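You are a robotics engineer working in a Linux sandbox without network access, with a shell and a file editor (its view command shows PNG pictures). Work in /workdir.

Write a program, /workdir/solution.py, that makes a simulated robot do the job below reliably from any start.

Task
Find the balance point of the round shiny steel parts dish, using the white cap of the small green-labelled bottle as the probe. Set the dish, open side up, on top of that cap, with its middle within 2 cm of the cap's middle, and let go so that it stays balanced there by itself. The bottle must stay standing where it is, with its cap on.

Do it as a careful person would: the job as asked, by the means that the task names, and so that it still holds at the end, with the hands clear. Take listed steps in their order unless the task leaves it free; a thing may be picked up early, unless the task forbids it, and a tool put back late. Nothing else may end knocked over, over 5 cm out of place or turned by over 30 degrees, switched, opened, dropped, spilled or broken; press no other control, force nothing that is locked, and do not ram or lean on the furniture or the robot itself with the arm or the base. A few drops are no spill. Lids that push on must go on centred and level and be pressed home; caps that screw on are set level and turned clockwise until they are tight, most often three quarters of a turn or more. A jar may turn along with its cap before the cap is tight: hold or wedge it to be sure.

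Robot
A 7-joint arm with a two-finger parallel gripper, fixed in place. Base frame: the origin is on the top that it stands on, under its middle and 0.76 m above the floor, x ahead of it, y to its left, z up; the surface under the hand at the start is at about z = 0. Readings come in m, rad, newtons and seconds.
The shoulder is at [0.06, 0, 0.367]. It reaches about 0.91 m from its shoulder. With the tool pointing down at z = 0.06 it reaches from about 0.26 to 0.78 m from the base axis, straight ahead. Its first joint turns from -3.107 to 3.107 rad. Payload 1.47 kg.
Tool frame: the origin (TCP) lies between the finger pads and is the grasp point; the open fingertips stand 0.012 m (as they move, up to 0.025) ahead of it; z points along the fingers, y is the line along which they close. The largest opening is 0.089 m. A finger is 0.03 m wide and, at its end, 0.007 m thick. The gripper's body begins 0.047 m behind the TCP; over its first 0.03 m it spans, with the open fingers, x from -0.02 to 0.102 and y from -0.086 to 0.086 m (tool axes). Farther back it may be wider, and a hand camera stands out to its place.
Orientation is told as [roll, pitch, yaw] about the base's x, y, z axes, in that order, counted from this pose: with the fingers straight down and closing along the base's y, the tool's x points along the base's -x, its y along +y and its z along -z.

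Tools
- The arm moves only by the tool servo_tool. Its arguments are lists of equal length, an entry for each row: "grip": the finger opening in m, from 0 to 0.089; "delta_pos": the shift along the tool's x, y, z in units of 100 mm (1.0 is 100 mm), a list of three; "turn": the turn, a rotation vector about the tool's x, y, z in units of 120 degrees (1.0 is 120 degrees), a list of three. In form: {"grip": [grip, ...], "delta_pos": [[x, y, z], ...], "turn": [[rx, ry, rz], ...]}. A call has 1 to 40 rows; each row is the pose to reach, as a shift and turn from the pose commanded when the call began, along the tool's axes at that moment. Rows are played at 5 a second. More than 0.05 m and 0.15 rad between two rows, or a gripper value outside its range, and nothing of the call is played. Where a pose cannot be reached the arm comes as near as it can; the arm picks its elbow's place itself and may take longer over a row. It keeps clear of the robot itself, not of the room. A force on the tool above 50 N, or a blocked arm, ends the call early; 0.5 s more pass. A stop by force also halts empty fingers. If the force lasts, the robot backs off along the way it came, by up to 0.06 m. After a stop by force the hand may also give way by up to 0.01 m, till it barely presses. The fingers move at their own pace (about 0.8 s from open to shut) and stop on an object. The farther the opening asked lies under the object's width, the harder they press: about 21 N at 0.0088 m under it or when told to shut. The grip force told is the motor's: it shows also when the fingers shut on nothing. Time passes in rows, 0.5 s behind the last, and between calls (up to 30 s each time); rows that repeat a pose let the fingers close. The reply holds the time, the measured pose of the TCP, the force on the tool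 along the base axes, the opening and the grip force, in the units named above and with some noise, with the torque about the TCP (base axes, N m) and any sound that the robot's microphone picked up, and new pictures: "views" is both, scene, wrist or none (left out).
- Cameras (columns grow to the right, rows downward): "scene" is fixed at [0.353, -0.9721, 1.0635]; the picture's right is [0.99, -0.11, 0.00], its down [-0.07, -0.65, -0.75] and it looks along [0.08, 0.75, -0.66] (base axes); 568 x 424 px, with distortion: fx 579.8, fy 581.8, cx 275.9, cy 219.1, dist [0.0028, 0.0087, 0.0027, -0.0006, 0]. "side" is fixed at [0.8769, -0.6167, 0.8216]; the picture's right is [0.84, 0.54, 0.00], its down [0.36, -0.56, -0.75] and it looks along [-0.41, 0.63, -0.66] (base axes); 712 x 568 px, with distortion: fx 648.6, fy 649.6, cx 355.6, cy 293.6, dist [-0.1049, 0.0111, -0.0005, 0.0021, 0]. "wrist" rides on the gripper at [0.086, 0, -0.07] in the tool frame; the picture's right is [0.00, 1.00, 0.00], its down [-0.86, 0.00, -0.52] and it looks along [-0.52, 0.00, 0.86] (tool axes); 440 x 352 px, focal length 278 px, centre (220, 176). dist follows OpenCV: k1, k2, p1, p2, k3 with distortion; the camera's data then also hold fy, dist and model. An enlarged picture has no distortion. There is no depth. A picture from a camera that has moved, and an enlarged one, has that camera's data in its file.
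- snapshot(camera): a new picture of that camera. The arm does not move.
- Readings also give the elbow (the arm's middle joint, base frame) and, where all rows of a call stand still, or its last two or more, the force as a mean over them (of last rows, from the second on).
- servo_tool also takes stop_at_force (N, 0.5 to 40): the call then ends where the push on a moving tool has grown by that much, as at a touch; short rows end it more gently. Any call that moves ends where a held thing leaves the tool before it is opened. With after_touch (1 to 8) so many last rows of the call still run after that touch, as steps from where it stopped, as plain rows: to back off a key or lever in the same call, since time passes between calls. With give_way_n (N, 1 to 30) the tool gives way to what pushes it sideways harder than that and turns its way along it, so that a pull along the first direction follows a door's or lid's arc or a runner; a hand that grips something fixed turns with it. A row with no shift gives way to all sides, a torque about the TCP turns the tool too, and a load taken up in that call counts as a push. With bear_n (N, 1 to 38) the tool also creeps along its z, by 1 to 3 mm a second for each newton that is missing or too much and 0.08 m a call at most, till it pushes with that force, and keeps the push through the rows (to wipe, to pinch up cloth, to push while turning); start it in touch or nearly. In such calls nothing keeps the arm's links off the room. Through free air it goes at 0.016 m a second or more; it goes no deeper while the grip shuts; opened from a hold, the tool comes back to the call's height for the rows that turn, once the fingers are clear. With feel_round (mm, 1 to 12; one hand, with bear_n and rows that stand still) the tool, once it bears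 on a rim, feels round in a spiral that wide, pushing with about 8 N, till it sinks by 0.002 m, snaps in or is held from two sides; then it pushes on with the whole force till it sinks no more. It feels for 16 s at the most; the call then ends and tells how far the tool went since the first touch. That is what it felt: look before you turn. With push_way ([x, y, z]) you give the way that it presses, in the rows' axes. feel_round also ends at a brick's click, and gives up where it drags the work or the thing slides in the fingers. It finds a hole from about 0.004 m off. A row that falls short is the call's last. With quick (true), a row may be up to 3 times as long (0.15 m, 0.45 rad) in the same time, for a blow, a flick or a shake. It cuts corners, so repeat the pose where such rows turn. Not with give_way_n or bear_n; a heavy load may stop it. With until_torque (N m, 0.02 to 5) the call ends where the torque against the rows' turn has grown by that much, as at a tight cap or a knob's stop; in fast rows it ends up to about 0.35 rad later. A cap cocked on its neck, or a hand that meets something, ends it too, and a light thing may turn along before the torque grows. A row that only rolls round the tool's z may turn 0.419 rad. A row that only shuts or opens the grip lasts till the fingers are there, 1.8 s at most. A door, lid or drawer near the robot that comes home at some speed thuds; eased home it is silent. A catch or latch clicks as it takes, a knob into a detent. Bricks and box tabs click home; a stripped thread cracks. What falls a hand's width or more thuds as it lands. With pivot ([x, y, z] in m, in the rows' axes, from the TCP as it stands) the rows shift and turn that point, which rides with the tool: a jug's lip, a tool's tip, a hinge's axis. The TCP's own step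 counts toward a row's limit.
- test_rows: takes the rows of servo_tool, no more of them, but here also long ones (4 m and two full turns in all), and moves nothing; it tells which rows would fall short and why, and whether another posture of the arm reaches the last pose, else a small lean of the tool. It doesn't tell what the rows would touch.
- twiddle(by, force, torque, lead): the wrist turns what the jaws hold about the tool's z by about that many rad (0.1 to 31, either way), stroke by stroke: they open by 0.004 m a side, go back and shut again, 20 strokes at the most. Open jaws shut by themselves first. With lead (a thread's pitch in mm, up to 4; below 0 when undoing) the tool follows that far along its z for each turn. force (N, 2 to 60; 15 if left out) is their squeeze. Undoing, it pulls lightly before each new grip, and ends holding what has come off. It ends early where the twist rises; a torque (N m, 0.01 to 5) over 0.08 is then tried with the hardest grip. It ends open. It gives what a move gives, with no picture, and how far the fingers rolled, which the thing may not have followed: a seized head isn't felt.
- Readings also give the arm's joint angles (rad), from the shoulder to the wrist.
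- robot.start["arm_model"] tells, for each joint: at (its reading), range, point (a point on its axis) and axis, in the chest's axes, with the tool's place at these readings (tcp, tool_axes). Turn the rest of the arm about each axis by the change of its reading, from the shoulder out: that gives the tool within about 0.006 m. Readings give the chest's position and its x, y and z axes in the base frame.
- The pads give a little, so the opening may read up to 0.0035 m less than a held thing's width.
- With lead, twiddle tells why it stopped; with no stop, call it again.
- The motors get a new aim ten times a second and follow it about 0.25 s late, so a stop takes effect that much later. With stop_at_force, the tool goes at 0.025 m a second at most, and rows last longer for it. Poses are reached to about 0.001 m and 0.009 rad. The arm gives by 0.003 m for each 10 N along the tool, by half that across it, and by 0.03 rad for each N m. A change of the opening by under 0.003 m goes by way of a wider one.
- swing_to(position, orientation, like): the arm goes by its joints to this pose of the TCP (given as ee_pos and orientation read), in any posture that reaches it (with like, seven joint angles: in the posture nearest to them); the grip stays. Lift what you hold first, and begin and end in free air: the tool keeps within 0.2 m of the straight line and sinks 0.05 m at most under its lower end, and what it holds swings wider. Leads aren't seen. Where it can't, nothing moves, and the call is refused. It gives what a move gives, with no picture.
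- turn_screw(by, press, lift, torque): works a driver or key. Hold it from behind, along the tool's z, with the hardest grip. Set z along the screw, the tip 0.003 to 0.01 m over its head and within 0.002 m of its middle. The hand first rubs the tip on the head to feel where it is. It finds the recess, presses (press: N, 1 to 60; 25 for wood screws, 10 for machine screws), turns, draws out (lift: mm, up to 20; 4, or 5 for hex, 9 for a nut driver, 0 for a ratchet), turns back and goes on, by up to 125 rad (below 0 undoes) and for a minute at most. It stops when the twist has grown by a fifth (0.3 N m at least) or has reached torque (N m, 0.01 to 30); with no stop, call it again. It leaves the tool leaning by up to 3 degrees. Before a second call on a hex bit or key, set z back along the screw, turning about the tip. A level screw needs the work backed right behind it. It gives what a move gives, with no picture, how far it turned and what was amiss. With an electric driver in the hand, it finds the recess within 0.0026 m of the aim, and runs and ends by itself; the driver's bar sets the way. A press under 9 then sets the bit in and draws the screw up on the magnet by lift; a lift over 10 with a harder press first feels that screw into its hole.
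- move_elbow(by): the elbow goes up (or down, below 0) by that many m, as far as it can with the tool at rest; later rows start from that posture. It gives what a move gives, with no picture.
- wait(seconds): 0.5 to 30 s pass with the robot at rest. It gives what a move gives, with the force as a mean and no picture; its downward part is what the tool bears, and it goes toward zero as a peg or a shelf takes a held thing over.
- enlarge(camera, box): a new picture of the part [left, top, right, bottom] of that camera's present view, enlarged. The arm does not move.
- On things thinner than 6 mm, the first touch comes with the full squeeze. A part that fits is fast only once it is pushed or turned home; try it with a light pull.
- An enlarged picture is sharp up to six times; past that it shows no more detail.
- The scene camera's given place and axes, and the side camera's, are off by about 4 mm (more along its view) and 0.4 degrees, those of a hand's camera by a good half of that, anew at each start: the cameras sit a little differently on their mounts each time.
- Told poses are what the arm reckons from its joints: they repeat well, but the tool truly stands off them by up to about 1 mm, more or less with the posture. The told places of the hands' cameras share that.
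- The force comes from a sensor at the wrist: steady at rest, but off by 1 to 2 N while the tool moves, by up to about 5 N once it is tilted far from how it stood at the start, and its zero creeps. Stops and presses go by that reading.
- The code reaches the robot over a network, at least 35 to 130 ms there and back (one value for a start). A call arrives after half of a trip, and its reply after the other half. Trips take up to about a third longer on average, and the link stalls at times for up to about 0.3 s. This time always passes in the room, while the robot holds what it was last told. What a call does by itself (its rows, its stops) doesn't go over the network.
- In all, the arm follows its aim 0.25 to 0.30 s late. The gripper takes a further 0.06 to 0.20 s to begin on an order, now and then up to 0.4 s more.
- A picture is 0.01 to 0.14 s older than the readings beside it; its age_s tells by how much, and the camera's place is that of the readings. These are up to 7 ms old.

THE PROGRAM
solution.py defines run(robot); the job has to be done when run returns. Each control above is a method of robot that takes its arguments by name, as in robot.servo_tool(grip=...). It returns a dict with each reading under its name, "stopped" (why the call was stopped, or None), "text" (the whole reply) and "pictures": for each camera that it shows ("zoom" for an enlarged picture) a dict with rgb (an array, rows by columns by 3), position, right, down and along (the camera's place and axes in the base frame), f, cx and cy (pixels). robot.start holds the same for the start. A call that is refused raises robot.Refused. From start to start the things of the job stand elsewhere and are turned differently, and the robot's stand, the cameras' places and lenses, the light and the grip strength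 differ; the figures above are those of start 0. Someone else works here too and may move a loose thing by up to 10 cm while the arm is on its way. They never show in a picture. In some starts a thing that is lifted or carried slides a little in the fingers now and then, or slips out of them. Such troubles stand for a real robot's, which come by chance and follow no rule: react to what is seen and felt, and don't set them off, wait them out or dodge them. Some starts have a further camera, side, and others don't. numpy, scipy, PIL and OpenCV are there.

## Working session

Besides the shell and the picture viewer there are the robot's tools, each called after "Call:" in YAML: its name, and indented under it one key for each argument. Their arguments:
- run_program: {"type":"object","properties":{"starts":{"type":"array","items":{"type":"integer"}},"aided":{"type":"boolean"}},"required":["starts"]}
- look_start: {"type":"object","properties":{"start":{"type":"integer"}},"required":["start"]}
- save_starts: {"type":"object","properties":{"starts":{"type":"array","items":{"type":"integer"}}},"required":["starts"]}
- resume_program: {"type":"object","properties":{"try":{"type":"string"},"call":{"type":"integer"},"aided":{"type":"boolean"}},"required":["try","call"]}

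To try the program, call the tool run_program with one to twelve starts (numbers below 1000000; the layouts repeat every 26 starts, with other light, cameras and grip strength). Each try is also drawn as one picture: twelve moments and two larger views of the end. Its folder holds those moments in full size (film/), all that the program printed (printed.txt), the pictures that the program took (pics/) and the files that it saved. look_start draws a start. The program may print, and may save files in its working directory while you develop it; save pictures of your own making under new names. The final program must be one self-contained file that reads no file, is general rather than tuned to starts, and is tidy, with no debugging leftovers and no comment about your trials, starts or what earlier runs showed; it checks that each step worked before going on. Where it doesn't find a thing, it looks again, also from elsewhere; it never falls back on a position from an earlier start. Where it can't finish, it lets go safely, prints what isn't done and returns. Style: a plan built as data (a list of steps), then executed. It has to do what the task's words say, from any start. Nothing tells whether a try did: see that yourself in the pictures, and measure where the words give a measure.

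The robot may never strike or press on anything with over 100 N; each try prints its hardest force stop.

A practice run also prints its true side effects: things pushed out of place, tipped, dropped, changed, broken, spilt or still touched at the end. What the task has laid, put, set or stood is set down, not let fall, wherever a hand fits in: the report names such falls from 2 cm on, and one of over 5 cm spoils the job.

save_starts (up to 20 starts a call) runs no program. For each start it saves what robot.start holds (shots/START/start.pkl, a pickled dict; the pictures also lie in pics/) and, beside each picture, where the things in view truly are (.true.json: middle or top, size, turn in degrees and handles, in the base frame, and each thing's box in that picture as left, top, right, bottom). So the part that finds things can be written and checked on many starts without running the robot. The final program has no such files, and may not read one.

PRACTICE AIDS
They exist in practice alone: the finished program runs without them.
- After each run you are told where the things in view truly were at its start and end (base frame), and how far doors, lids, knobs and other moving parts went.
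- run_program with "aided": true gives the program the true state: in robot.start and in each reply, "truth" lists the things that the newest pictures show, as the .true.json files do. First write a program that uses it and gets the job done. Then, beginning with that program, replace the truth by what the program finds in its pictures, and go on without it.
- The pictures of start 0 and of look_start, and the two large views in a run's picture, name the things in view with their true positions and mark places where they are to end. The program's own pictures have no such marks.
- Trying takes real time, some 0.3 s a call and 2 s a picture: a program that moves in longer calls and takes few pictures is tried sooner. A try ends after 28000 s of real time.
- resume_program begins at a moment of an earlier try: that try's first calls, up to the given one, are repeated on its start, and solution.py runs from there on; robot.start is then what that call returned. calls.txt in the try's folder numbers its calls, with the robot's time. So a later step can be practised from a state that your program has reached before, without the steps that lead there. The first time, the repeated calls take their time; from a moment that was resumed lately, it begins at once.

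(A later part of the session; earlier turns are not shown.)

Call:
run_program:
  starts: [1,2,3,5,6,7,12,14,18,19,20,22]
  aided: true

```text
start 1: the program ran to its end; ended at 43 s after 21 calls; force stops 0; side effects: none; picture: runs/006_start1/film.png
truly, at the start (base frame, m): steel parts dish middle [0.8, 0.015, 0.021], turned 0.0 degrees; lid middle [0.383, 0.064, 0.114], turned 91.0 degrees; lid middle [0.55, -0.29, 0.21], turned 10.0 degrees; flux cleaner bottle middle [0.383, 0.064, 0.059], turned 91.0 degrees; screen heating plate plug middle [0.42, -0.172, 0.012], turned 0.0 degrees; water bottle middle [0.55, -0.29, 0.107], turned 10.0 degrees; battery charging dock plug middle [0.28, -0.172, 0.012], turned 0.0 degrees; screen heating plate cord middle [0.418, -0.266, 0.012]; dock switch middle [0.352, -0.281, 0.023], turned to -12.0 degrees (shut -12.0, open 12.0); battery charging dock cord middle [0.281, -0.227, 0.016]; battery charging dock middle [0.285, -0.28, 0.01], turned 0.0 degrees; vacuum laminator plug middle [0.745, -0.175, 0.012], turned 0.0 degrees; screw tub middle [0.669, -0.289, 0.016], turned 0.0 degrees
truly, at the end (base frame, m): steel parts dish middle [0.383, 0.065, 0.142], turned 0.0 degrees; lid middle [0.383, 0.064, 0.114], turned 91.0 degrees; flux cleaner bottle middle [0.383, 0.064, 0.059], turned 91.0 degrees; battery charging dock plug middle [0.28, -0.172, 0.012], turned 0.0 degrees; screen heating plate plug middle [0.42, -0.172, 0.012], turned 0.0 degrees; battery charging dock cord middle [0.281, -0.227, 0.016]; glue curing box plug middle [0.09, -0.172, 0.012], turned 0.0 degrees; dock switch middle [0.352, -0.281, 0.023], turned to -12.0 degrees (shut -12.0, open 12.0); lid middle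 [0.55, -0.29, 0.21], turned 10.0 degrees
truly, parts that move: dock switch turns from -12 (shut) to 12 (open) degrees: -12 at the start, -12 to -12 on the way, -12 at the end; spray pump slides from 0 (shut) to 6 (open) mm: -0 at the start, -0 to -0 on the way, -0 at the end
.181] 0 0.0
    flux  [0.383, 0.064, 0.059] 0 91.0
0 every row is in reach
look move [0.421 0.044 0.202] -> [0.4212, 0.0447, 0.2015] [0.351, 0.0, -1.571] [-0.2, 0.4, -2.9] [-0.08, 0.18, -0.02] 0.006 22.8 None [0.03, -0.288, 0.103, 2.892, -0.091, 0.188, -1.351]
   t 23.7
    steel [0.494, 0.045, 0.18] 0 0.0
    flux  [0.383, 0.064, 0.059] 0 91.0
0 every row is in reach
over move [0.311 0.064 0.182] -> [0.3118, 0.0642, 0.1823] [0.351, 0.0, -1.569] [0.1, 0.5, -2.8] [-0.07, 0.23, -0.03] 0.006 22.7 None [0.756, -0.867, -0.813, 3.15, -1.225, 0.644, -0.508]
   t 27.1
    steel [0.384, 0.064, 0.161] 0 0.0
    flux  [0.383, 0.064, 0.059] 0 91.0
near move [0.3108 0.0642 0.1703] -> [0.31, 0.0642, 0.1701] [0.345, 0.0, -1.579] [0.0, 0.3, -2.7] [-0.06, 0.22, -0.02] 0.006 22.5 None [0.757, -0.775, -0.838, 3.147, -1.297, 0.569, -0.438]
   t 28.6
    steel [0.382, 0.064, 0.149] 1 0.0
    flux  [0.383, 0.064, 0.059] 0 91.0
[-0.14, 0.28, -2.81]
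touch move [0.3108 0.0642 0.1583] -> [0.3104, 0.0645, 0.1635] [0.351, 0.0, -1.571] [-0.4, -0.1, -2.3] [-0.04, 0.16, -0.02] 0.006 22.9 stopped in row 10: the force on the tool changed by as much as was asked; the commanded pose now lies on the row's line, as far along as the tool got [0.756, -0.71, -0.862, 3.14, -1.367, 0.504, -0.396]
   t 32.9
    steel [0.383, 0.064, 0.142] 0 0.0
    flux  [0.383, 0.064, 0.059] 0 91.0
[-0.38, 0.12, -2.56]
loosen move [0.3104 0.0645 0.1635] -> [0.3107, 0.0645, 0.1636] [0.351, 0.002, -1.569] [-0.2, 0.3, 0.0] [-0.06, -0.03, -0.03] 0.0139 0.0 None [0.756, -0.709, -0.864, 3.14, -1.368, 0.503, -0.398]
   t 36.6
    steel [0.383, 0.065, 0.142] 0 0.0
    flux  [0.383, 0.064, 0.059] 0 91.0
open move [0.3104 0.0645 0.1635] -> [0.3107, 0.0645, 0.1635] [0.351, 0.002, -1.569] [-0.1, 0.3, 0.0] [-0.06, -0.01, -0.03] 0.0348 0.0 None [0.756, -0.709, -0.864, 3.14, -1.368, 0.503, -0.396]
   t 38.1
    steel [0.383, 0.065, 0.142] 0 0.0
    flux  [0.383, 0.064, 0.059] 0 91.0
away move [0.2898 0.0645 0.2198] -> [0.2898, 0.0651, 0.2191] [0.351, 0.002, -1.569] [-0.1, 0.0, 0.0] [-0.01, 0.0, 0.0] 0.0348 0.1 None [1.082, -1.583, -0.958, 3.156, -1.272, 1.414, -0.454]
   t 41.1
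    steel [0.383, 0.065, 0.142] 0 0.0
    flux  [0.383, 0.064, 0.059] 0 91.0
final move [0.2898 0.0645 0.2998] -> [0.2894, 0.0644, 0.3007] [0.351, 0.0, -1.578] [-0.1, 0.1, -0.1] [-0.03, -0.02, -0.01] 0.0348 0.0 None [1.262, -1.564, -0.618, 2.962, -0.948, 1.567, -0.429]
   t 42.6
    steel [0.383, 0.065, 0.142] 0 0.0
    flux  [0.383, 0.064, 0.059] 0 91.0

start 2: the program ran to its end; ended at 20 s after 11 calls; force stops 0; side effects: none; picture: runs/006_start2/film.png
truly, at the start (base frame, m): steel parts dish middle [0.75, 0.015, 0.021], turned 0.0 degrees; lid middle [0.343, -0.031, 0.114], turned 34.0 degrees; flux cleaner bottle middle [0.343, -0.031, 0.059], turned 34.0 degrees; screen heating plate plug middle [0.37, -0.172, 0.012], turned 0.0 degrees; lid middle [0.5, -0.29, 0.21], turned 10.0 degrees; water bottle middle [0.5, -0.29, 0.107], turned 10.0 degrees; battery charging dock plug middle [0.23, -0.172, 0.012], turned 0.0 degrees; vacuum laminator plug middle [0.695, -0.175, 0.012], turned 0.0 degrees; screen heating plate cord middle [0.368, -0.266, 0.012]
truly, at the end (base frame, m): steel parts dish middle [0.656, 0.001, 0.021], turned -2.0 degrees; lid middle [0.343, -0.031, 0.114], turned 34.0 degrees; vacuum laminator plug middle [0.695, -0.175, 0.012], turned 0.0 degrees; phone charger middle [0.833, -0.215, 0.054], turned 0.0 degrees; socket block lead middle [0.768, -0.213, 0.005]; socket block middle [0.833, -0.214, 0.016], turned 0.0 degrees; spray pump middle [0.773, -0.315, 0.164], slid to -0.0 (shut 0.0, open 0.006); lid middle [0.5, -0.29, 0.21], turned 10.0 degrees; vacuum laminator cord middle [0.683, -0.289, 0.01]; screw tub middle [0.619, -0.289, 0.016], turned 0.0 degrees; charging plug middle [0.895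, -0.201, 0.003], turned 95.0 degrees; alcohol spray bottle middle [0.773, -0.315, 0.075], turned 0.0 degrees; flux cleaner bottle middle [0.343, -0.031, 0.059], turned 34.0 degrees; water bottle middle [0.5, -0.29, 0.107], turned 10.0 degrees; screen heating plate plug middle [0.37, -0.172, 0.012], turned 0.0 degrees; wire spool middle [0.844, -0.325, 0.005], turned -1.0 degrees
truly, parts that move: spray pump slides from 0 (shut) to 6 (open) mm: -0 at the start, -0 to -0 on the way, -0 at the end
move [0.4573 0.0695 0.4   ] -> [0.4573, 0.0694, 0.3999] [0.0, 0.0, 0.0] [-0.1, 0.2, 0.1] [-0.03, -0.01, -0.01] 0.0888 0.0 None [1.454, -0.588, -1.005, 2.072, -0.492, 1.431, -2.532]
survey move [0.52 0.16 0.46] -> [0.5201, 0.1598, 0.4602] [0.002, -0.002, -1.572] [0.0, 0.2, 0.1] [-0.03, 0.0, 0.0] 0.0888 0.0 None [0.504, 0.037, -0.173, 1.618, 0.005, 1.487, -1.239]
   t 4.6
    steel [0.75, 0.015, 0.021] 0 0.0
high move [0.658 0.015 0.192] -> [0.658, 0.0166, 0.1906] [0.349, 0.002, -1.566] [-0.7, 0.5, 0.0] [-0.08, -0.1, -0.03] 0.0352 0.0 None [0.216, 0.424, -0.185, 2.042, 0.18, 0.339, -1.672]
   t 7.2
    steel [0.75, 0.015, 0.021] 0 0.0
    flux  [0.343, -0.031, 0.059] 0 34.0
hover move [0.6574 0.015  0.0984] -> [0.6572, 0.0158, 0.0982] [0.349, 0.004, -1.566] [-0.5, 0.7, -0.1] [-0.09, -0.09, -0.04] 0.0352 0.1 None [0.159, 0.637, -0.105, 2.025, 0.278, 0.138, -1.759]
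   t 8.7
    steel [0.75, 0.015, 0.021] 0 0.0
    flux  [0.343, -0.031, 0.059] 0 34.0
astride move [0.678 0.015 0.042] -> [0.6773, 0.0142, 0.0444] [0.349, 0.002, -1.574] [-0.4, 0.5, 0.3] [-0.08, -0.12, -0.03] 0.0347 0.0 stopped in row 3: the force on the tool changed by as much as was asked; the commanded pose now lies on the row's line, as far along as the tool got [0.12, 0.819, -0.07, 1.892, 0.271, 0.086, -1.751]
   t 12.0
    steel [0.656, 0.001, 0.021] 0 -2.0
    flux  [0.343, -0.031, 0.059] 0 34.0
pinch move [0.678 0.015 0.042] -> [0.678, 0.0153, 0.0423] [0.349, 0.002, -1.574] [-0.8, 0.4, -0.2] [-0.05, -0.13, -0.02] 0.0 23.1 None [0.122, 0.826, -0.068, 1.887, 0.271, 0.086, -1.749]
   t 13.4
    steel [0.656, 0.001, 0.021] 0 -2.0
    flux  [0.343, -0.031, 0.059] 0 34.0
lift move [0.678 0.015 0.072] -> [0.6776, 0.0151, 0.0719] [0.351, 0.002, -1.567] [-0.8, 0.4, -0.1] [-0.05, -0.12, -0.03] 0.0 22.1 None [0.133, 0.747, -0.086, 1.92, 0.255, 0.129, -1.74]
   t 14.8
    steel [0.656, 0.001, 0.021] 0 -2.0
    flux  [0.343, -0.031, 0.059] 0 34.0
rise move [0.678 0.015 0.202] -> [0.6784, 0.0152, 0.2019] [0.351, 0.002, -1.569] [-1.0, 0.3, 0.1] [-0.04, -0.14, -0.01] 0.0 23.5 None [0.241, 0.459, -0.222, 1.95, 0.208, 0.398, -1.691]
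   t 17.1
    steel [0.656, 0.001, 0.021] 0 -2.0
    flux  [0.343, -0.031, 0.059] 0 34.0

start 3: the program ran to its end; ended at 23 s after 11 calls; force stops 0; side effects: none; picture: runs/006_start3/film.png
truly, at the start (base frame, m): steel parts dish middle [0.8, 0.015, 0.021], turned 0.0 degrees; lid middle [0.419, -0.061, 0.114], turned -119.0 degrees; lid middle [0.55, -0.29, 0.21], turned 10.0 degrees; battery charging dock cord middle [0.281, -0.227, 0.016]; dock switch middle [0.352, -0.281, 0.023], turned to -12.0 degrees (shut -12.0, open 12.0); battery charging dock plug middle [0.28, -0.172, 0.012], turned 0.0 degrees; battery charging dock middle [0.285, -0.28, 0.01], turned 0.0 degrees; screen heating plate middle [0.35, -0.405, 0.038], turned 0.0 degrees; screen heating plate cord middle [0.418, -0.266, 0.012]; screen heating plate plug middle [0.42, -0.172, 0.012], turned 0.0 degrees; glue curing box middle [0.07, -0.375, 0.043], turned 0.0 degrees; glue curing box cord middle [0.089, -0.25, 0.013]; water bottle middle [0.55, -0.29, 0.107], turned 10.0 degrees; glue curing box plug middle [0.09, -0.172, 0.012], turned 0.0 degrees; flux cleaner bottle middle [0.419, -0.061, 0.059], turned -119.0 degrees; heater dial middle [0.365, -0.484, 0.034], turned to 0.0 degrees (shut 0.0, open 216.0)
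truly, at the end (base frame, m): steel parts dish middle [0.709, 0.026, 0.021], turned 2.0 degrees; lid middle [0.419, -0.061, 0.114], turned -119.0 degrees; vacuum laminator plug middle [0.745, -0.175, 0.012], turned 0.0 degrees; flux cleaner bottle middle [0.419, -0.061, 0.059], turned -119.0 degrees; lid middle [0.55, -0.29, 0.21], turned 10.0 degrees; socket block lead middle [0.818, -0.213, 0.005]; phone charger middle [0.883, -0.215, 0.054], turned 0.0 degrees; water bottle middle [0.55, -0.29, 0.107], turned 10.0 degrees; socket block middle [0.883, -0.214, 0.016], turned 0.0 degrees; screw tub middle [0.669, -0.289, 0.016], turned 0.0 degrees; screen heating plate plug middle [0.42, -0.172, 0.012], turned 0.0 degrees; spray pump middle [0.823, -0.315, 0.164], slid to -0.0 (shut 0.0, open 0.006); vacuum laminator cord middle [0.733, -0.289, 0.01]; alcohol spray bottle middle [0.823, -0.315, 0.075], turned 0.0 degrees; charging plug middle [0.945, -0.201, 0.003], turned 95.0 degrees; screen heating plate cord middle [0.418, -0.266, 0.012]
truly, parts that move: dock switch turns from -12 (shut) to 12 (open) degrees: -12 at the start, -12 to -12 on the way, -12 at the end; heater dial turns from 0 (shut) to 216 (open) degrees: 0 at the start, 0 to 0 on the way, 0 at the end; spray pump slides from 0 (shut) to 6 (open) mm: -0 at the start, -0 to -0 on the way, -0 at the end
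move [ 0.269 -0.252  0.4  ] -> [0.2695, -0.252, 0.4005] [-0.002, -0.002, 0.0] [0.0, -0.1, -0.2] [0.01, -0.01, 0.01] 0.0889 0.1 None [-0.988, -0.522, 0.087, 2.314, 0.045, 1.347, 2.218]
survey move [0.52 0.16 0.46] -> [0.5199, 0.1589, 0.4596] [0.0, -0.002, -1.569] [-0.1, -0.1, 0.4] [0.0, -0.02, 0.0] 0.0889 0.0 None [0.063, 0.037, 0.278, 1.62, -0.01, 1.487, -1.23]
   t 6.6
    steel [0.8, 0.015, 0.021] 0 0.0
high move [0.708 0.015 0.192] -> [0.7071, 0.0151, 0.1918] [0.353, 0.004, -1.576] [0.0, -0.1, -0.3] [0.0, -0.02, 0.01] 0.0348 0.1 None [-0.093, 0.552, 0.124, 1.826, -0.155, 0.419, -1.431]
   t 9.4
    steel [0.8, 0.015, 0.021] 0 0.0
    flux  [0.419, -0.061, 0.059] 0 -119.0
hover move [0.7074 0.015  0.0984] -> [0.7067, 0.0151, 0.098] [0.344, -0.002, -1.569] [-0.4, 0.2, -0.1] [-0.02, -0.06, -0.01] 0.0348 0.0 None [-0.061, 0.749, 0.079, 1.801, -0.204, 0.253, -1.396]
   t 10.8
    steel [0.748, 0.022, 0.021] 0 2.0
    flux  [0.419, -0.061, 0.059] 0 -119.0
astride move [0.676 0.022 0.042] -> [0.6776, 0.0217, 0.0453] [0.352, 0.002, -1.571] [0.2, -0.1, 1.0] [0.0, -0.02, 0.01] 0.0348 0.0 stopped in row 3: the force on the tool changed by as much as was asked; the commanded pose now lies on the row's line, as far along as the tool got [-0.016, 0.815, 0.028, 1.895, -0.229, 0.082, -1.346]
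   t 14.6
    steel [0.709, 0.026, 0.021] 0 2.0
    flux  [0.419, -0.061, 0.059] 0 -119.0
pinch move [0.676 0.022 0.042] -> [0.6761, 0.0219, 0.042] [0.352, 0.003, -1.571] [-0.4, 0.1, -0.1] [-0.02, -0.06, 0.0] 0.0 22.8 None [-0.012, 0.82, 0.024, 1.899, -0.229, 0.073, -1.342]
   t 16.1
    steel [0.709, 0.026, 0.021] 0 2.0
    flux  [0.419, -0.061, 0.059] 0 -119.0
lift move [0.676 0.022 0.072] -> [0.6759, 0.0218, 0.0717] [0.348, -0.003, -1.572] [-0.4, 0.2, -0.3] [-0.02, -0.08, -0.01] 0.0 23.0 None [-0.021, 0.742, 0.038, 1.925, -0.23, 0.131, -1.344]
   t 17.7
    steel [0.709, 0.026, 0.021] 0 2.0
    flux  [0.419, -0.061, 0.059] 0 -119.0
rise move [0.676 0.022 0.202] -> [0.6759, 0.022, 0.2022] [0.348, -0.003, -1.572] [-0.6, 0.0, -0.2] [-0.01, -0.1, 0.0] 0.0 22.9 None [-0.101, 0.447, 0.143, 1.958, -0.182, 0.398, -1.4]
   t 19.9
    steel [0.709, 0.026, 0.021] 0 2.0
    flux  [0.419, -0.061, 0.059] 0 -119.0

start 5: the program ran to its end; ended at 41 s after 21 calls; force stops 0; side effects: none; picture: runs/006_start5/film.png
truly, at the start (base frame, m): steel parts dish middle [0.85, 0.015, 0.021], turned 0.0 degrees; lid middle [0.44, 0.012, 0.114], turned -168.0 degrees; flux cleaner bottle middle [0.44, 0.012, 0.059], turned -168.0 degrees; lid middle [0.6, -0.29, 0.21], turned 10.0 degrees; screen heating plate plug middle [0.47, -0.172, 0.012], turned 0.0 degrees; battery charging dock plug middle [0.33, -0.172, 0.012], turned 0.0 degrees; water bottle middle [0.6, -0.29, 0.107], turned 10.0 degrees; battery charging dock cord middle [0.331, -0.227, 0.016]; screen heating plate cord middle [0.468, -0.266, 0.012]; dock switch middle [0.402, -0.281, 0.023], turned to -12.0 degrees (shut -12.0, open 12.0); battery charging dock middle [0.335, -0.28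, 0.01], turned 0.0 degrees
truly, at the end (base frame, m): steel parts dish middle [0.441, 0.012, 0.142], turned 0.0 degrees; lid middle [0.44, 0.012, 0.114], turned -168.0 degrees; flux cleaner bottle middle [0.44, 0.012, 0.059], turned -168.0 degrees; battery charging dock plug middle [0.33, -0.172, 0.012], turned 0.0 degrees; screen heating plate plug middle [0.47, -0.172, 0.012], turned 0.0 degrees; battery charging dock cord middle [0.331, -0.227, 0.016]; glue curing box plug middle [0.14, -0.172, 0.012], turned 0.0 degrees; lid middle [0.6, -0.29, 0.21], turned 10.0 degrees; dock switch middle [0.402, -0.281, 0.023], turned to -12.0 degrees (shut -12.0, open 12.0); battery charging dock middle [0.335, -0.28, 0.01], turned 0.0 degrees; screen heating plate cord middle [0.468, -0.266, 0.012]; glue curing box cord middle [0.139, -0.25, 0.013]; water bottle middle [0.6, -0.29, 0.107], turned 10.0 degrees
truly, parts that move: dock switch turns from -12 (shut) to 12 (open) degrees: -12 at the start, -12 to -12 on the way, -12 at the end; spray pump slides from 0 (shut) to 6 (open) mm: -0 at the start, -0 to -0 on the way, -0 at the end
 0.181] 0 0.0
    flux  [0.44, 0.012, 0.059] 0 -168.0
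0 every row is in reach
look move [ 0.478 -0.008  0.202] -> [0.4782, -0.0077, 0.201] [0.351, -0.004, -1.572] [-0.1, -0.4, -3.2] [0.06, 0.19, 0.02] 0.0059 24.1 None [-0.141, -0.101, 0.134, 2.714, 0.068, 0.176, -1.639]
   t 25.0
    steel [0.551, -0.008, 0.178] 0 0.0
    flux  [0.44, 0.012, 0.059] 0 -168.0
0 every row is in reach
over move [0.368 0.012 0.182] -> [0.368, 0.0118, 0.1816] [0.346, 0.005, -1.572] [0.0, -0.4, -3.0] [0.05, 0.22, 0.03] 0.0059 23.8 None [-0.021, -0.433, 0.119, 3.087, 0.148, 0.141, -1.614]
   t 27.1
    steel [0.441, 0.012, 0.158] 1 0.0
    flux  [0.44, 0.012, 0.059] 0 -168.0
near move [0.367  0.0118 0.1726] -> [0.3669, 0.0115, 0.1732] [0.349, -0.002, -1.573] [-0.1, -0.2, -2.9] [0.04, 0.21, 0.01] 0.0059 23.7 None [-0.028, -0.387, 0.131, 3.096, 0.143, 0.082, -1.606]
   t 28.4
    steel [0.44, 0.011, 0.15] 1 0.0
    flux  [0.44, 0.012, 0.059] 0 -168.0
[-0.02, -0.28, -2.87]
touch move [0.367  0.0118 0.1606] -> [0.3674, 0.0119, 0.1653] [0.352, 0.0, -1.564] [-0.2, -0.4, -2.5] [0.04, 0.21, 0.0] 0.0059 23.7 stopped in row 11: the force on the tool changed by as much as was asked; the commanded pose now lies on the row's line, as far along as the tool got [-0.009, -0.333, 0.11, 3.1, 0.143, 0.023, -1.618]
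   t 32.8
    steel [0.441, 0.012, 0.142] 0 0.0
    flux  [0.44, 0.012, 0.059] 0 -168.0
[-0.04, -0.27, -2.88]
loosen move [0.3674 0.0119 0.1653] -> [0.3675, 0.012, 0.1652] [0.352, 0.0, -1.564] [-0.1, -0.5, 0.2] [0.06, 0.02, 0.02] 0.014 0.0 None [-0.009, -0.333, 0.11, 3.098, 0.143, 0.023, -1.62]
   t 36.0
    steel [0.441, 0.012, 0.142] 0 0.0
    flux  [0.44, 0.012, 0.059] 0 -168.0
open move [0.3674 0.0119 0.1653] -> [0.3676, 0.012, 0.1652] [0.352, 0.0, -1.564] [-0.2, -0.2, 0.3] [0.03, 0.0, 0.01] 0.0348 0.1 None [-0.009, -0.333, 0.11, 3.098, 0.143, 0.023, -1.62]
   t 37.9
    steel [0.441, 0.012, 0.142] 0 0.0
    flux  [0.44, 0.012, 0.059] 0 -168.0
away move [0.3467 0.0118 0.2216] -> [0.3458, 0.0119, 0.2218] [0.352, 0.0, -1.564] [0.0, -0.2, 0.0] [0.03, 0.02, -0.01] 0.0348 0.1 None [-0.012, -0.782, 0.11, 3.128, 0.122, 0.443, -1.6]
   t 40.1
    steel [0.441, 0.012, 0.142] 0 0.0
    flux  [0.44, 0.012, 0.059] 0 -168.0
final move [0.3467 0.0118 0.3016] -> [0.347, 0.0116, 0.3011] [0.352, 0.0, -1.564] [-0.5, 0.1, -0.4] [-0.01, -0.08, -0.02] 0.0348 0.1 None [-0.044, -0.983, 0.103, 2.964, 0.106, 0.806, -1.609]
   t 41.4
    steel [0.441, 0.012, 0.142] 0 0.0
    flux  [0.44, 0.012, 0.059] 0 -168.0

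start 6: the program ran to its end; ended at 38 s after 21 calls; force stops 0; side effects: none; picture: runs/006_start6/film.png
truly, at the start (base frame, m): steel parts dish middle [0.8, 0.015, 0.021], turned 0.0 degrees; lid middle [0.481, -0.1, 0.114], turned 166.0 degrees; flux cleaner bottle middle [0.481, -0.1, 0.059], turned 166.0 degrees; lid middle [0.55, -0.29, 0.21], turned 10.0 degrees; screen heating plate plug middle [0.42, -0.172, 0.012], turned 0.0 degrees; battery charging dock plug middle [0.28, -0.172, 0.012], turned 0.0 degrees; water bottle middle [0.55, -0.29, 0.107], turned 10.0 degrees
truly, at the end (base frame, m): steel parts dish middle [0.481, -0.098, 0.142], turned -1.0 degrees; lid middle [0.481, -0.1, 0.114], turned 166.0 degrees; lid middle [0.55, -0.29, 0.21], turned 10.0 degrees; flux cleaner bottle middle [0.481, -0.1, 0.059], turned 166.0 degrees; screen heating plate plug middle [0.42, -0.172, 0.012], turned 0.0 degrees; battery charging dock plug middle [0.28, -0.172, 0.012], turned 0.0 degrees; water bottle middle [0.55, -0.29, 0.107], turned 10.0 degrees; battery charging dock cord middle [0.281, -0.227, 0.016]; dock switch middle [0.352, -0.281, 0.023], turned to -12.0 degrees (shut -12.0, open 12.0); screen heating plate cord middle [0.418, -0.266, 0.012]; battery charging dock middle [0.285, -0.28, 0.01], turned 0.0 degrees; screen heating plate middle [0.35, -0.405, 0.038], turned 0.0 degrees; glue curing box plug middle [0.09, -0.172, 0.012], turned 0.0 degrees; glue curing box cord middle [0.089, -0.25, 0.013]; screw tub middle [0.669, -0.289, 0.016], turned 0.0 degrees
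truly, parts that move: spray pump slides from 0 (shut) to 6 (open) mm: -0 at the start, -0 to -0 on the way, -0 at the end; dock switch turns from -12 (shut) to 12 (open) degrees: -12 at the start, -12 to -12 on the way, -12 at the end
] 0 166.0
0 every row is in reach
look move [ 0.519 -0.12   0.202] -> [0.5191, -0.1205, 0.202] [0.347, 0.002, -1.567] [0.0, 0.2, -3.2] [-0.02, 0.22, -0.02] 0.0059 27.5 None [-0.183, 0.068, -0.065, 2.492, 0.358, 0.262, -2.152]
   t 19.8
    steel [0.592, -0.12, 0.18] 1 0.0
    flux  [0.481, -0.1, 0.059] 0 166.0
0 every row is in reach
over move [ 0.409 -0.1    0.182] -> [0.4096, -0.1001, 0.1817] [0.351, -0.002, -1.576] [-0.1, -0.3, -2.8] [0.05, 0.2, 0.02] 0.0059 27.3 None [-0.166, -0.201, -0.068, 2.876, 0.482, 0.138, -2.269]
   t 22.0
    steel [0.482, -0.101, 0.161] 0 -1.0
    flux  [0.481, -0.1, 0.059] 0 166.0
near move [ 0.4086 -0.0991  0.1697] -> [0.4085, -0.0989, 0.17] [0.353, -0.003, -1.566] [-0.4, 0.0, -2.8] [0.01, 0.17, 0.0] 0.0059 27.9 None [-0.065, -0.154, -0.14, 2.875, 0.597, 0.087, -2.37]
   t 24.3
    steel [0.481, -0.098, 0.149] 0 0.0
    flux  [0.481, -0.1, 0.059] 0 166.0
[-0.12, -0.24, -2.92]
touch move [ 0.4086 -0.0991  0.1577] -> [0.4086, -0.0994, 0.1636] [0.352, 0.005, -1.565] [-0.4, 0.1, -1.7] [0.0, 0.08, 0.02] 0.0059 27.8 stopped in row 10: the force on the tool changed by as much as was asked; the commanded pose now lies on the row's line, as far along as the tool got [0.017, -0.122, -0.208, 2.859, 0.71, 0.073, -2.468]
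   t 28.5
    steel [0.481, -0.099, 0.143] 1 0.0
    flux  [0.481, -0.1, 0.059] 0 166.0
[-0.43, 0.17, -1.73]
loosen move [ 0.4086 -0.0994  0.1636] -> [0.4087, -0.0994, 0.1628] [0.353, 0.005, -1.574] [-0.3, 0.0, -0.1] [0.0, -0.04, 0.0] 0.014 0.0 None [0.024, -0.117, -0.209, 2.859, 0.723, 0.066, -2.466]
   t 32.6
    steel [0.481, -0.098, 0.142] 0 -1.0
    flux  [0.481, -0.1, 0.059] 0 166.0
open move [ 0.4086 -0.0994  0.1636] -> [0.4088, -0.0995, 0.1636] [0.353, 0.005, -1.566] [0.0, -0.1, -0.2] [0.03, -0.01, 0.01] 0.0347 0.1 None [0.019, -0.12, -0.208, 2.859, 0.71, 0.073, -2.468]
   t 34.0
    steel [0.481, -0.098, 0.142] 0 -1.0
    flux  [0.481, -0.1, 0.059] 0 166.0
away move [ 0.3879 -0.0998  0.2199] -> [0.3877, -0.0997, 0.2202] [0.347, 0.007, -1.558] [-0.2, -0.2, -0.3] [0.04, -0.03, 0.02] 0.0347 0.1 None [-0.293, -0.44, -0.019, 2.922, 0.316, 0.347, -2.175]
   t 36.3
    steel [0.481, -0.098, 0.142] 0 -1.0
    flux  [0.481, -0.1, 0.059] 0 166.0
final move [ 0.3879 -0.0998  0.2999] -> [0.388, -0.0988, 0.3] [0.353, 0.005, -1.568] [-0.1, 0.0, -0.1] [0.01, -0.01, 0.01] 0.0347 0.0 None [-0.361, -0.661, 0.016, 2.808, 0.215, 0.674, -2.068]
   t 37.6
    steel [0.481, -0.098, 0.142] 0 -1.0
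    flux  [0.481, -0.1, 0.059] 0 166.0

start 7: the program ran to its end; ended at 37 s after 21 calls; force stops 0; side effects: none; picture: runs/006_start7/film.png
truly, at the start (base frame, m): steel parts dish middle [0.8, 0.015, 0.021], turned 0.0 degrees; lid middle [0.383, 0.117, 0.114], turned -93.0 degrees; flux cleaner bottle middle [0.383, 0.117, 0.059], turned -93.0 degrees
truly, at the end (base frame, m): steel parts dish middle [0.383, 0.117, 0.142], turned 1.0 degrees; lid middle [0.383, 0.117, 0.114], turned -93.0 degrees; flux cleaner bottle middle [0.383, 0.117, 0.059], turned -93.0 degrees; battery charging dock plug middle [0.28, -0.172, 0.012], turned 0.0 degrees; screen heating plate plug middle [0.42, -0.172, 0.012], turned 0.0 degrees; battery charging dock cord middle [0.281, -0.227, 0.016]; glue curing box plug middle [0.09, -0.172, 0.012], turned 0.0 degrees
truly, parts that move: spray pump slides from 0 (shut) to 6 (open) mm: -0 at the start, -0 to -0 on the way, -0 at the end; dock switch turns from -12 (shut) to 12 (open) degrees: -12 at the start, -12 to -12 on the way, -12 at the end
1 0.0
    flux  [0.383, 0.117, 0.059] 0 -93.0
0 every row is in reach
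look move [0.421 0.097 0.202] -> [0.4206, 0.0972, 0.2] [0.353, 0.003, -1.574] [0.0, 0.4, -2.9] [-0.07, 0.23, -0.03] 0.006 28.6 None [0.278, -0.241, -0.044, 2.841, -0.426, 0.215, -0.932]
   t 20.2
    steel [0.493, 0.097, 0.179] 0 0.0
    flux  [0.383, 0.117, 0.059] 0 -93.0
0 every row is in reach
over move [0.311 0.117 0.182] -> [0.3117, 0.116, 0.1824] [0.348, 0.002, -1.566] [0.0, 0.5, -3.3] [-0.08, 0.2, -0.03] 0.006 28.1 None [0.4, -0.6, 0.066, 3.152, -0.393, 0.295, -0.754]
   t 22.3
    steel [0.384, 0.116, 0.161] 0 1.0
    flux  [0.383, 0.117, 0.059] 0 -93.0
near move [0.3107 0.117  0.1704] -> [0.3105, 0.1175, 0.1705] [0.352, 0.002, -1.574] [-0.1, 0.7, -2.8] [-0.1, 0.22, -0.03] 0.006 27.9 None [0.333, -0.525, 0.134, 3.157, -0.429, 0.208, -0.698]
   t 23.7
    steel [0.383, 0.118, 0.149] 0 1.0
    flux  [0.383, 0.117, 0.059] 0 -93.0
[0.09, 0.64, -2.58]
touch move [0.3107 0.117  0.1584] -> [0.3112, 0.1172, 0.1631] [0.356, -0.005, -1.573] [-0.2, 0.8, -1.6] [-0.08, 0.19, -0.01] 0.006 27.8 stopped in row 11: the force on the tool changed by as much as was asked; the commanded pose now lies on the row's line, as far along as the tool got [0.265, -0.476, 0.201, 3.156, -0.468, 0.154, -0.66]
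   t 28.0
    steel [0.383, 0.117, 0.143] 1 1.0
    flux  [0.383, 0.117, 0.059] 0 -93.0
[-0.2, 0.81, -1.81]
loosen move [0.3112 0.1172 0.1631] -> [0.3112, 0.1172, 0.1631] [0.356, -0.005, -1.573] [0.1, 0.2, -0.1] [-0.03, 0.0, 0.0] 0.014 0.0 None [0.264, -0.476, 0.201, 3.156, -0.468, 0.154, -0.66]
   t 31.3
    steel [0.383, 0.117, 0.142] 0 1.0
    flux  [0.383, 0.117, 0.059] 0 -93.0
open move [0.3112 0.1172 0.1631] -> [0.3112, 0.1172, 0.163] [0.356, -0.005, -1.573] [0.0, 0.2, -0.3] [-0.04, -0.01, 0.0] 0.0347 0.0 None [0.264, -0.476, 0.202, 3.156, -0.468, 0.154, -0.66]
   t 33.2
    steel [0.383, 0.117, 0.142] 0 1.0
    flux  [0.383, 0.117, 0.059] 0 -93.0
away move [0.2903 0.1175 0.2193] -> [0.2902, 0.1176, 0.2196] [0.356, -0.005, -1.573] [-0.1, 0.3, -0.6] [-0.05, -0.03, -0.03] 0.0347 0.1 None [0.658, -0.918, -0.126, 3.156, -0.494, 0.656, -0.646]
   t 35.4
    steel [0.383, 0.117, 0.142] 0 1.0
    flux  [0.383, 0.117, 0.059] 0 -93.0
final move [0.2903 0.1175 0.2993] -> [0.2899, 0.117, 0.2997] [0.353, -0.001, -1.571] [0.1, 0.6, -0.3] [-0.09, 0.0, -0.03] 0.0347 0.0 None [0.742, -1.094, -0.115, 2.981, -0.382, 1.004, -0.728]
   t 36.6
    steel [0.383, 0.117, 0.142] 0 1.0
    flux  [0.383, 0.117, 0.059] 0 -93.0

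start 12: the program ran to its end; ended at 40 s after 21 calls; force stops 0; side effects: none; picture: runs/006_start12/film.png
truly, at the start (base frame, m): steel parts dish middle [0.85, 0.015, 0.021], turned 0.0 degrees; lid middle [0.41, 0.09, 0.114], turned 14.0 degrees; lid middle [0.6, -0.29, 0.21], turned 10.0 degrees; flux cleaner bottle middle [0.41, 0.09, 0.059], turned 14.0 degrees; screen heating plate plug middle [0.47, -0.172, 0.012], turned 0.0 degrees; battery charging dock plug middle [0.33, -0.172, 0.012], turned 0.0 degrees; water bottle middle [0.6, -0.29, 0.107], turned 10.0 degrees; battery charging dock cord middle [0.331, -0.227, 0.016]; screen heating plate cord middle [0.468, -0.266, 0.012]; dock switch middle [0.402, -0.281, 0.023], turned to -12.0 degrees (shut -12.0, open 12.0); battery charging dock middle [0.335, -0.28, 0.01], turned 0.0 degrees
truly, at the end (base frame, m): steel parts dish middle [0.41, 0.09, 0.142], turned -1.0 degrees; lid middle [0.41, 0.09, 0.114], turned 14.0 degrees; flux cleaner bottle middle [0.41, 0.09, 0.059], turned 14.0 degrees; battery charging dock plug middle [0.33, -0.172, 0.012], turned 0.0 degrees; screen heating plate plug middle [0.47, -0.172, 0.012], turned 0.0 degrees; glue curing box plug middle [0.14, -0.172, 0.012], turned 0.0 degrees; battery charging dock cord middle [0.331, -0.227, 0.016]
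truly, parts that move: dock switch turns from -12 (shut) to 12 (open) degrees: -12 at the start, -12 to -12 on the way, -12 at the end; spray pump slides from 0 (shut) to 6 (open) mm: -0 at the start, -0 to -0 on the way, -0 at the end
    steel [0.841, 0.082, 0.18] 1 -1.0
    flux  [0.41, 0.09, 0.059] 0 14.0
0 every row is in reach
look move [0.448 0.07  0.202] -> [0.4486, 0.0689, 0.2012] [0.352, 0.002, -1.571] [-0.2, 0.1, -2.6] [-0.01, 0.21, -0.01] 0.006 21.2 None [0.175, -0.175, -0.021, 2.786, -0.29, 0.188, -1.143]
   t 24.1
    steel [0.521, 0.069, 0.18] 0 -1.0
    flux  [0.41, 0.09, 0.059] 0 14.0
0 every row is in reach
over move [0.338 0.09  0.182] -> [0.3382, 0.0897, 0.1818] [0.349, 0.002, -1.564] [0.3, 0.3, -2.7] [-0.04, 0.28, -0.01] 0.006 20.9 None [0.243, -0.517, 0.082, 3.122, -0.307, 0.209, -0.967]
   t 26.1
    steel [0.41, 0.09, 0.16] 1 0.0
    flux  [0.41, 0.09, 0.059] 0 14.0
near move [0.3382 0.0897 0.1708] -> [0.3376, 0.0895, 0.171] [0.354, 0.0, -1.571] [-0.5, 0.4, -2.7] [-0.05, 0.18, -0.02] 0.006 20.9 None [0.171, -0.452, 0.15, 3.129, -0.342, 0.131, -0.922]
   t 27.5
    steel [0.41, 0.089, 0.15] 0 -1.0
    flux  [0.41, 0.09, 0.059] 0 14.0
[-0.32, 0.49, -2.56]
touch move [0.3382 0.0897 0.1588] -> [0.3382, 0.0899, 0.1635] [0.351, 0.002, -1.573] [-0.6, 0.2, -2.5] [-0.03, 0.11, -0.02] 0.006 20.8 stopped in row 11: the force on the tool changed by as much as was asked; the commanded pose now lies on the row's line, as far along as the tool got [0.12, -0.401, 0.192, 3.124, -0.363, 0.084, -0.902]
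   t 31.8
    steel [0.411, 0.09, 0.142] 0 -1.0
    flux  [0.41, 0.09, 0.059] 0 14.0
[-0.54, 0.2, -2.65]
loosen move [0.3382 0.0899 0.1635] -> [0.3382, 0.0899, 0.1635] [0.351, 0.002, -1.573] [-0.2, 0.4, 0.1] [-0.07, -0.02, -0.02] 0.014 0.1 None [0.12, -0.401, 0.192, 3.124, -0.363, 0.084, -0.902]
   t 35.0
    steel [0.41, 0.09, 0.142] 0 -1.0
    flux  [0.41, 0.09, 0.059] 0 14.0
open move [0.3382 0.0899 0.1635] -> [0.3382, 0.0899, 0.1635] [0.351, 0.002, -1.573] [0.0, 0.4, 0.1] [-0.05, 0.0, -0.02] 0.0348 0.1 None [0.12, -0.401, 0.192, 3.124, -0.363, 0.084, -0.902]
   t 36.8
    steel [0.41, 0.09, 0.142] 0 -1.0
    flux  [0.41, 0.09, 0.059] 0 14.0
away move [0.3176 0.0898 0.2198] -> [0.3183, 0.0905, 0.2204] [0.351, 0.002, -1.573] [-0.3, 0.2, 0.2] [-0.03, -0.02, -0.02] 0.0348 0.1 None [0.38, -0.836, 0.021, 3.142, -0.236, 0.524, -0.986]
   t 38.8
    steel [0.41, 0.09, 0.142] 0 -1.0
    flux  [0.41, 0.09, 0.059] 0 14.0
final move [0.3176 0.0898 0.2998] -> [0.3172, 0.089, 0.2994] [0.351, 0.0, -1.573] [-0.5, -0.1, 0.1] [0.01, -0.06, -0.01] 0.0348 0.1 None [0.435, -1.035, -0.005, 2.981, -0.192, 0.885, -1.038]
   t 40.0
    steel [0.41, 0.09, 0.142] 0 -1.0
    flux  [0.41, 0.09, 0.059] 0 14.0

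start 14: the program ran to its end; ended at 20 s after 11 calls; force stops 0; side effects: none; picture: runs/006_start14/film.png
truly, at the start (base frame, m): steel parts dish middle [0.85, 0.015, 0.021], turned 0.0 degrees; lid middle [0.382, 0.109, 0.114], turned 111.0 degrees; flux cleaner bottle middle [0.382, 0.109, 0.059], turned 111.0 degrees; screen heating plate plug middle [0.47, -0.172, 0.012], turned 0.0 degrees; battery charging dock plug middle [0.33, -0.172, 0.012], turned 0.0 degrees; lid middle [0.6, -0.29, 0.21], turned 10.0 degrees; battery charging dock cord middle [0.331, -0.227, 0.016]
truly, at the end (base frame, m): steel parts dish middle [0.815, 0.015, 0.021], turned 2.0 degrees; lid middle [0.382, 0.109, 0.114], turned 111.0 degrees; vacuum laminator plug middle [0.795, -0.175, 0.012], turned 0.0 degrees; socket block lead middle [0.868, -0.213, 0.005]; phone charger middle [0.933, -0.215, 0.054], turned 0.0 degrees; socket block middle [0.933, -0.214, 0.016], turned 0.0 degrees; spray pump middle [0.873, -0.315, 0.164], slid to -0.0 (shut 0.0, open 0.006); lid middle [0.6, -0.29, 0.21], turned 10.0 degrees; vacuum laminator cord middle [0.783, -0.289, 0.01]; screw tub middle [0.719, -0.289, 0.016], turned 0.0 degrees; charging plug middle [0.995, -0.201, 0.003], turned 95.0 degrees; alcohol spray bottle middle [0.873, -0.315, 0.075], turned 0.0 degrees; water bottle middle [0.6, -0.29, 0.107], turned 10.0 degrees; screen heating plate plug middle [0.47, -0.172, 0.012], turned 0.0 degrees; wire spool middle [0.944, -0.325, 0.005], turned -1.0 degrees; black wire middle [0.909, -0.342, 0.003]
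truly, parts that move: spray pump slides from 0 (shut) to 6 (open) mm: -0 at the start, -0 to -0 on the way, -0 at the end
move [0.4559 0.082  0.4   ] -> [0.4556, 0.0821, 0.4] [0.0, -0.002, 0.0] [0.0, 0.2, 0.0] [-0.03, 0.0, -0.01] 0.0888 0.0 None [1.508, -0.604, -1.018, 2.066, -0.508, 1.44, -2.489]
survey move [0.52 0.16 0.46] -> [0.52, 0.1599, 0.4597] [0.002, 0.005, -1.576] [0.2, 0.2, 0.0] [-0.04, 0.03, -0.01] 0.0888 0.0 None [0.457, 0.033, -0.127, 1.623, 0.009, 1.482, -1.236]
   t 4.4
    steel [0.85, 0.015, 0.021] 0 0.0
    flux  [0.382, 0.109, 0.059] 0 111.0
high move [0.758 0.015 0.192] -> [0.7586, 0.0151, 0.1932] [0.351, -0.002, -1.571] [0.0, 0.3, 0.1] [-0.04, 0.01, -0.02] 0.0348 0.1 None [0.136, 0.705, -0.138, 1.56, 0.138, 0.532, -1.63]
   t 7.4
    steel [0.85, 0.015, 0.021] 0 0.0
    flux  [0.382, 0.109, 0.059] 0 111.0
hover move [0.7574 0.015  0.0984] -> [0.7574, 0.0148, 0.098] [0.351, -0.002, -1.571] [0.0, 0.2, -0.1] [-0.02, -0.01, -0.02] 0.0348 0.1 None [0.126, 0.887, -0.117, 1.548, 0.185, 0.365, -1.665]
   t 8.8
    steel [0.85, 0.015, 0.021] 0 0.0
    flux  [0.382, 0.109, 0.059] 0 111.0
astride move [0.778 0.015 0.042] -> [0.7778, 0.0152, 0.0418] [0.351, -0.002, -1.571] [0.0, 0.2, 0.0] [-0.03, 0.0, -0.02] 0.0348 0.0 None [0.105, 1.079, -0.099, 1.368, 0.176, 0.351, -1.653]
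   t 12.0
    steel [0.85, 0.015, 0.021] 0 0.0
pinch move [0.778 0.015 0.042] -> [0.778, 0.0146, 0.042] [0.344, 0.002, -1.565] [-0.1, -0.6, 0.1] [-0.12, 0.02, -0.07] 0.006 27.0 None [0.098, 1.079, -0.093, 1.361, 0.175, 0.363, -1.662]
   t 13.4
    steel [0.85, 0.015, 0.021] 0 1.0
lift move [0.778 0.015 0.072] -> [0.7776, 0.0152, 0.0717] [0.351, -0.002, -1.574] [0.1, -0.2, -3.1] [0.04, 0.18, 0.01] 0.006 27.0 None [0.108, 1.005, -0.105, 1.405, 0.166, 0.387, -1.642]
   t 15.0
    steel [0.849, 0.015, 0.051] 0 0.0
rise move [0.778 0.015 0.202] -> [0.778, 0.015, 0.1913] [0.356, 0.0, -1.565] [0.2, 0.3, 0.0] [-0.07, 0.03, -0.03] 0.0 21.7 stopped in row 8: the held thing left the tool; the commanded pose is now the measured one [0.133, 0.773, -0.143, 1.449, 0.157, 0.572, -1.644]
   t 17.1
    steel [0.815, 0.015, 0.021] 0 2.0

start 18: the program ran to its end; ended at 38 s after 23 calls; force stops 0; side effects: none; picture: runs/006_start18/film.png
truly, at the start (base frame, m): steel parts dish middle [0.75, 0.015, 0.021], turned 0.0 degrees; lid middle [0.307, -0.067, 0.114], turned 49.0 degrees; flux cleaner bottle middle [0.307, -0.067, 0.059], turned 49.0 degrees; screen heating plate plug middle [0.37, -0.172, 0.012], turned 0.0 degrees; lid middle [0.5, -0.29, 0.21], turned 10.0 degrees
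truly, at the end (base frame, m): steel parts dish middle [0.306, -0.068, 0.142], turned -58.0 degrees; lid middle [0.307, -0.067, 0.114], turned 49.0 degrees; flux cleaner bottle middle [0.307, -0.067, 0.059], turned 49.0 degrees; battery charging dock plug middle [0.23, -0.172, 0.012], turned 0.0 degrees; screen heating plate plug middle [0.37, -0.172, 0.012], turned 0.0 degrees; battery charging dock cord middle [0.231, -0.227, 0.016]; lid middle [0.5, -0.29, 0.21], turned 10.0 degrees; glue curing box plug middle [0.04, -0.172, 0.012], turned 0.0 degrees; dock switch middle [0.302, -0.281, 0.023], turned to -12.0 degrees (shut -12.0, open 12.0); battery charging dock middle [0.235, -0.28, 0.01], turned 0.0 degrees; screen heating plate cord middle [0.368, -0.266, 0.012]; water bottle middle [0.5, -0.29, 0.107], turned 10.0 degrees; glue curing box cord middle [0.039, -0.25, 0.013]
truly, parts that move: spray pump slides from 0 (shut) to 6 (open) mm: -0 at the start, -0 to -0 on the way, -0 at the end; dock switch turns from -12 (shut) to 12 (open) degrees: -12 at the start, -12 to -12 on the way, -12 at the end
oint 2, 4 at its end (1 is at the shoulder); short by 0.02 m and 0.0 rad; another posture of the arm reaches the last pose)
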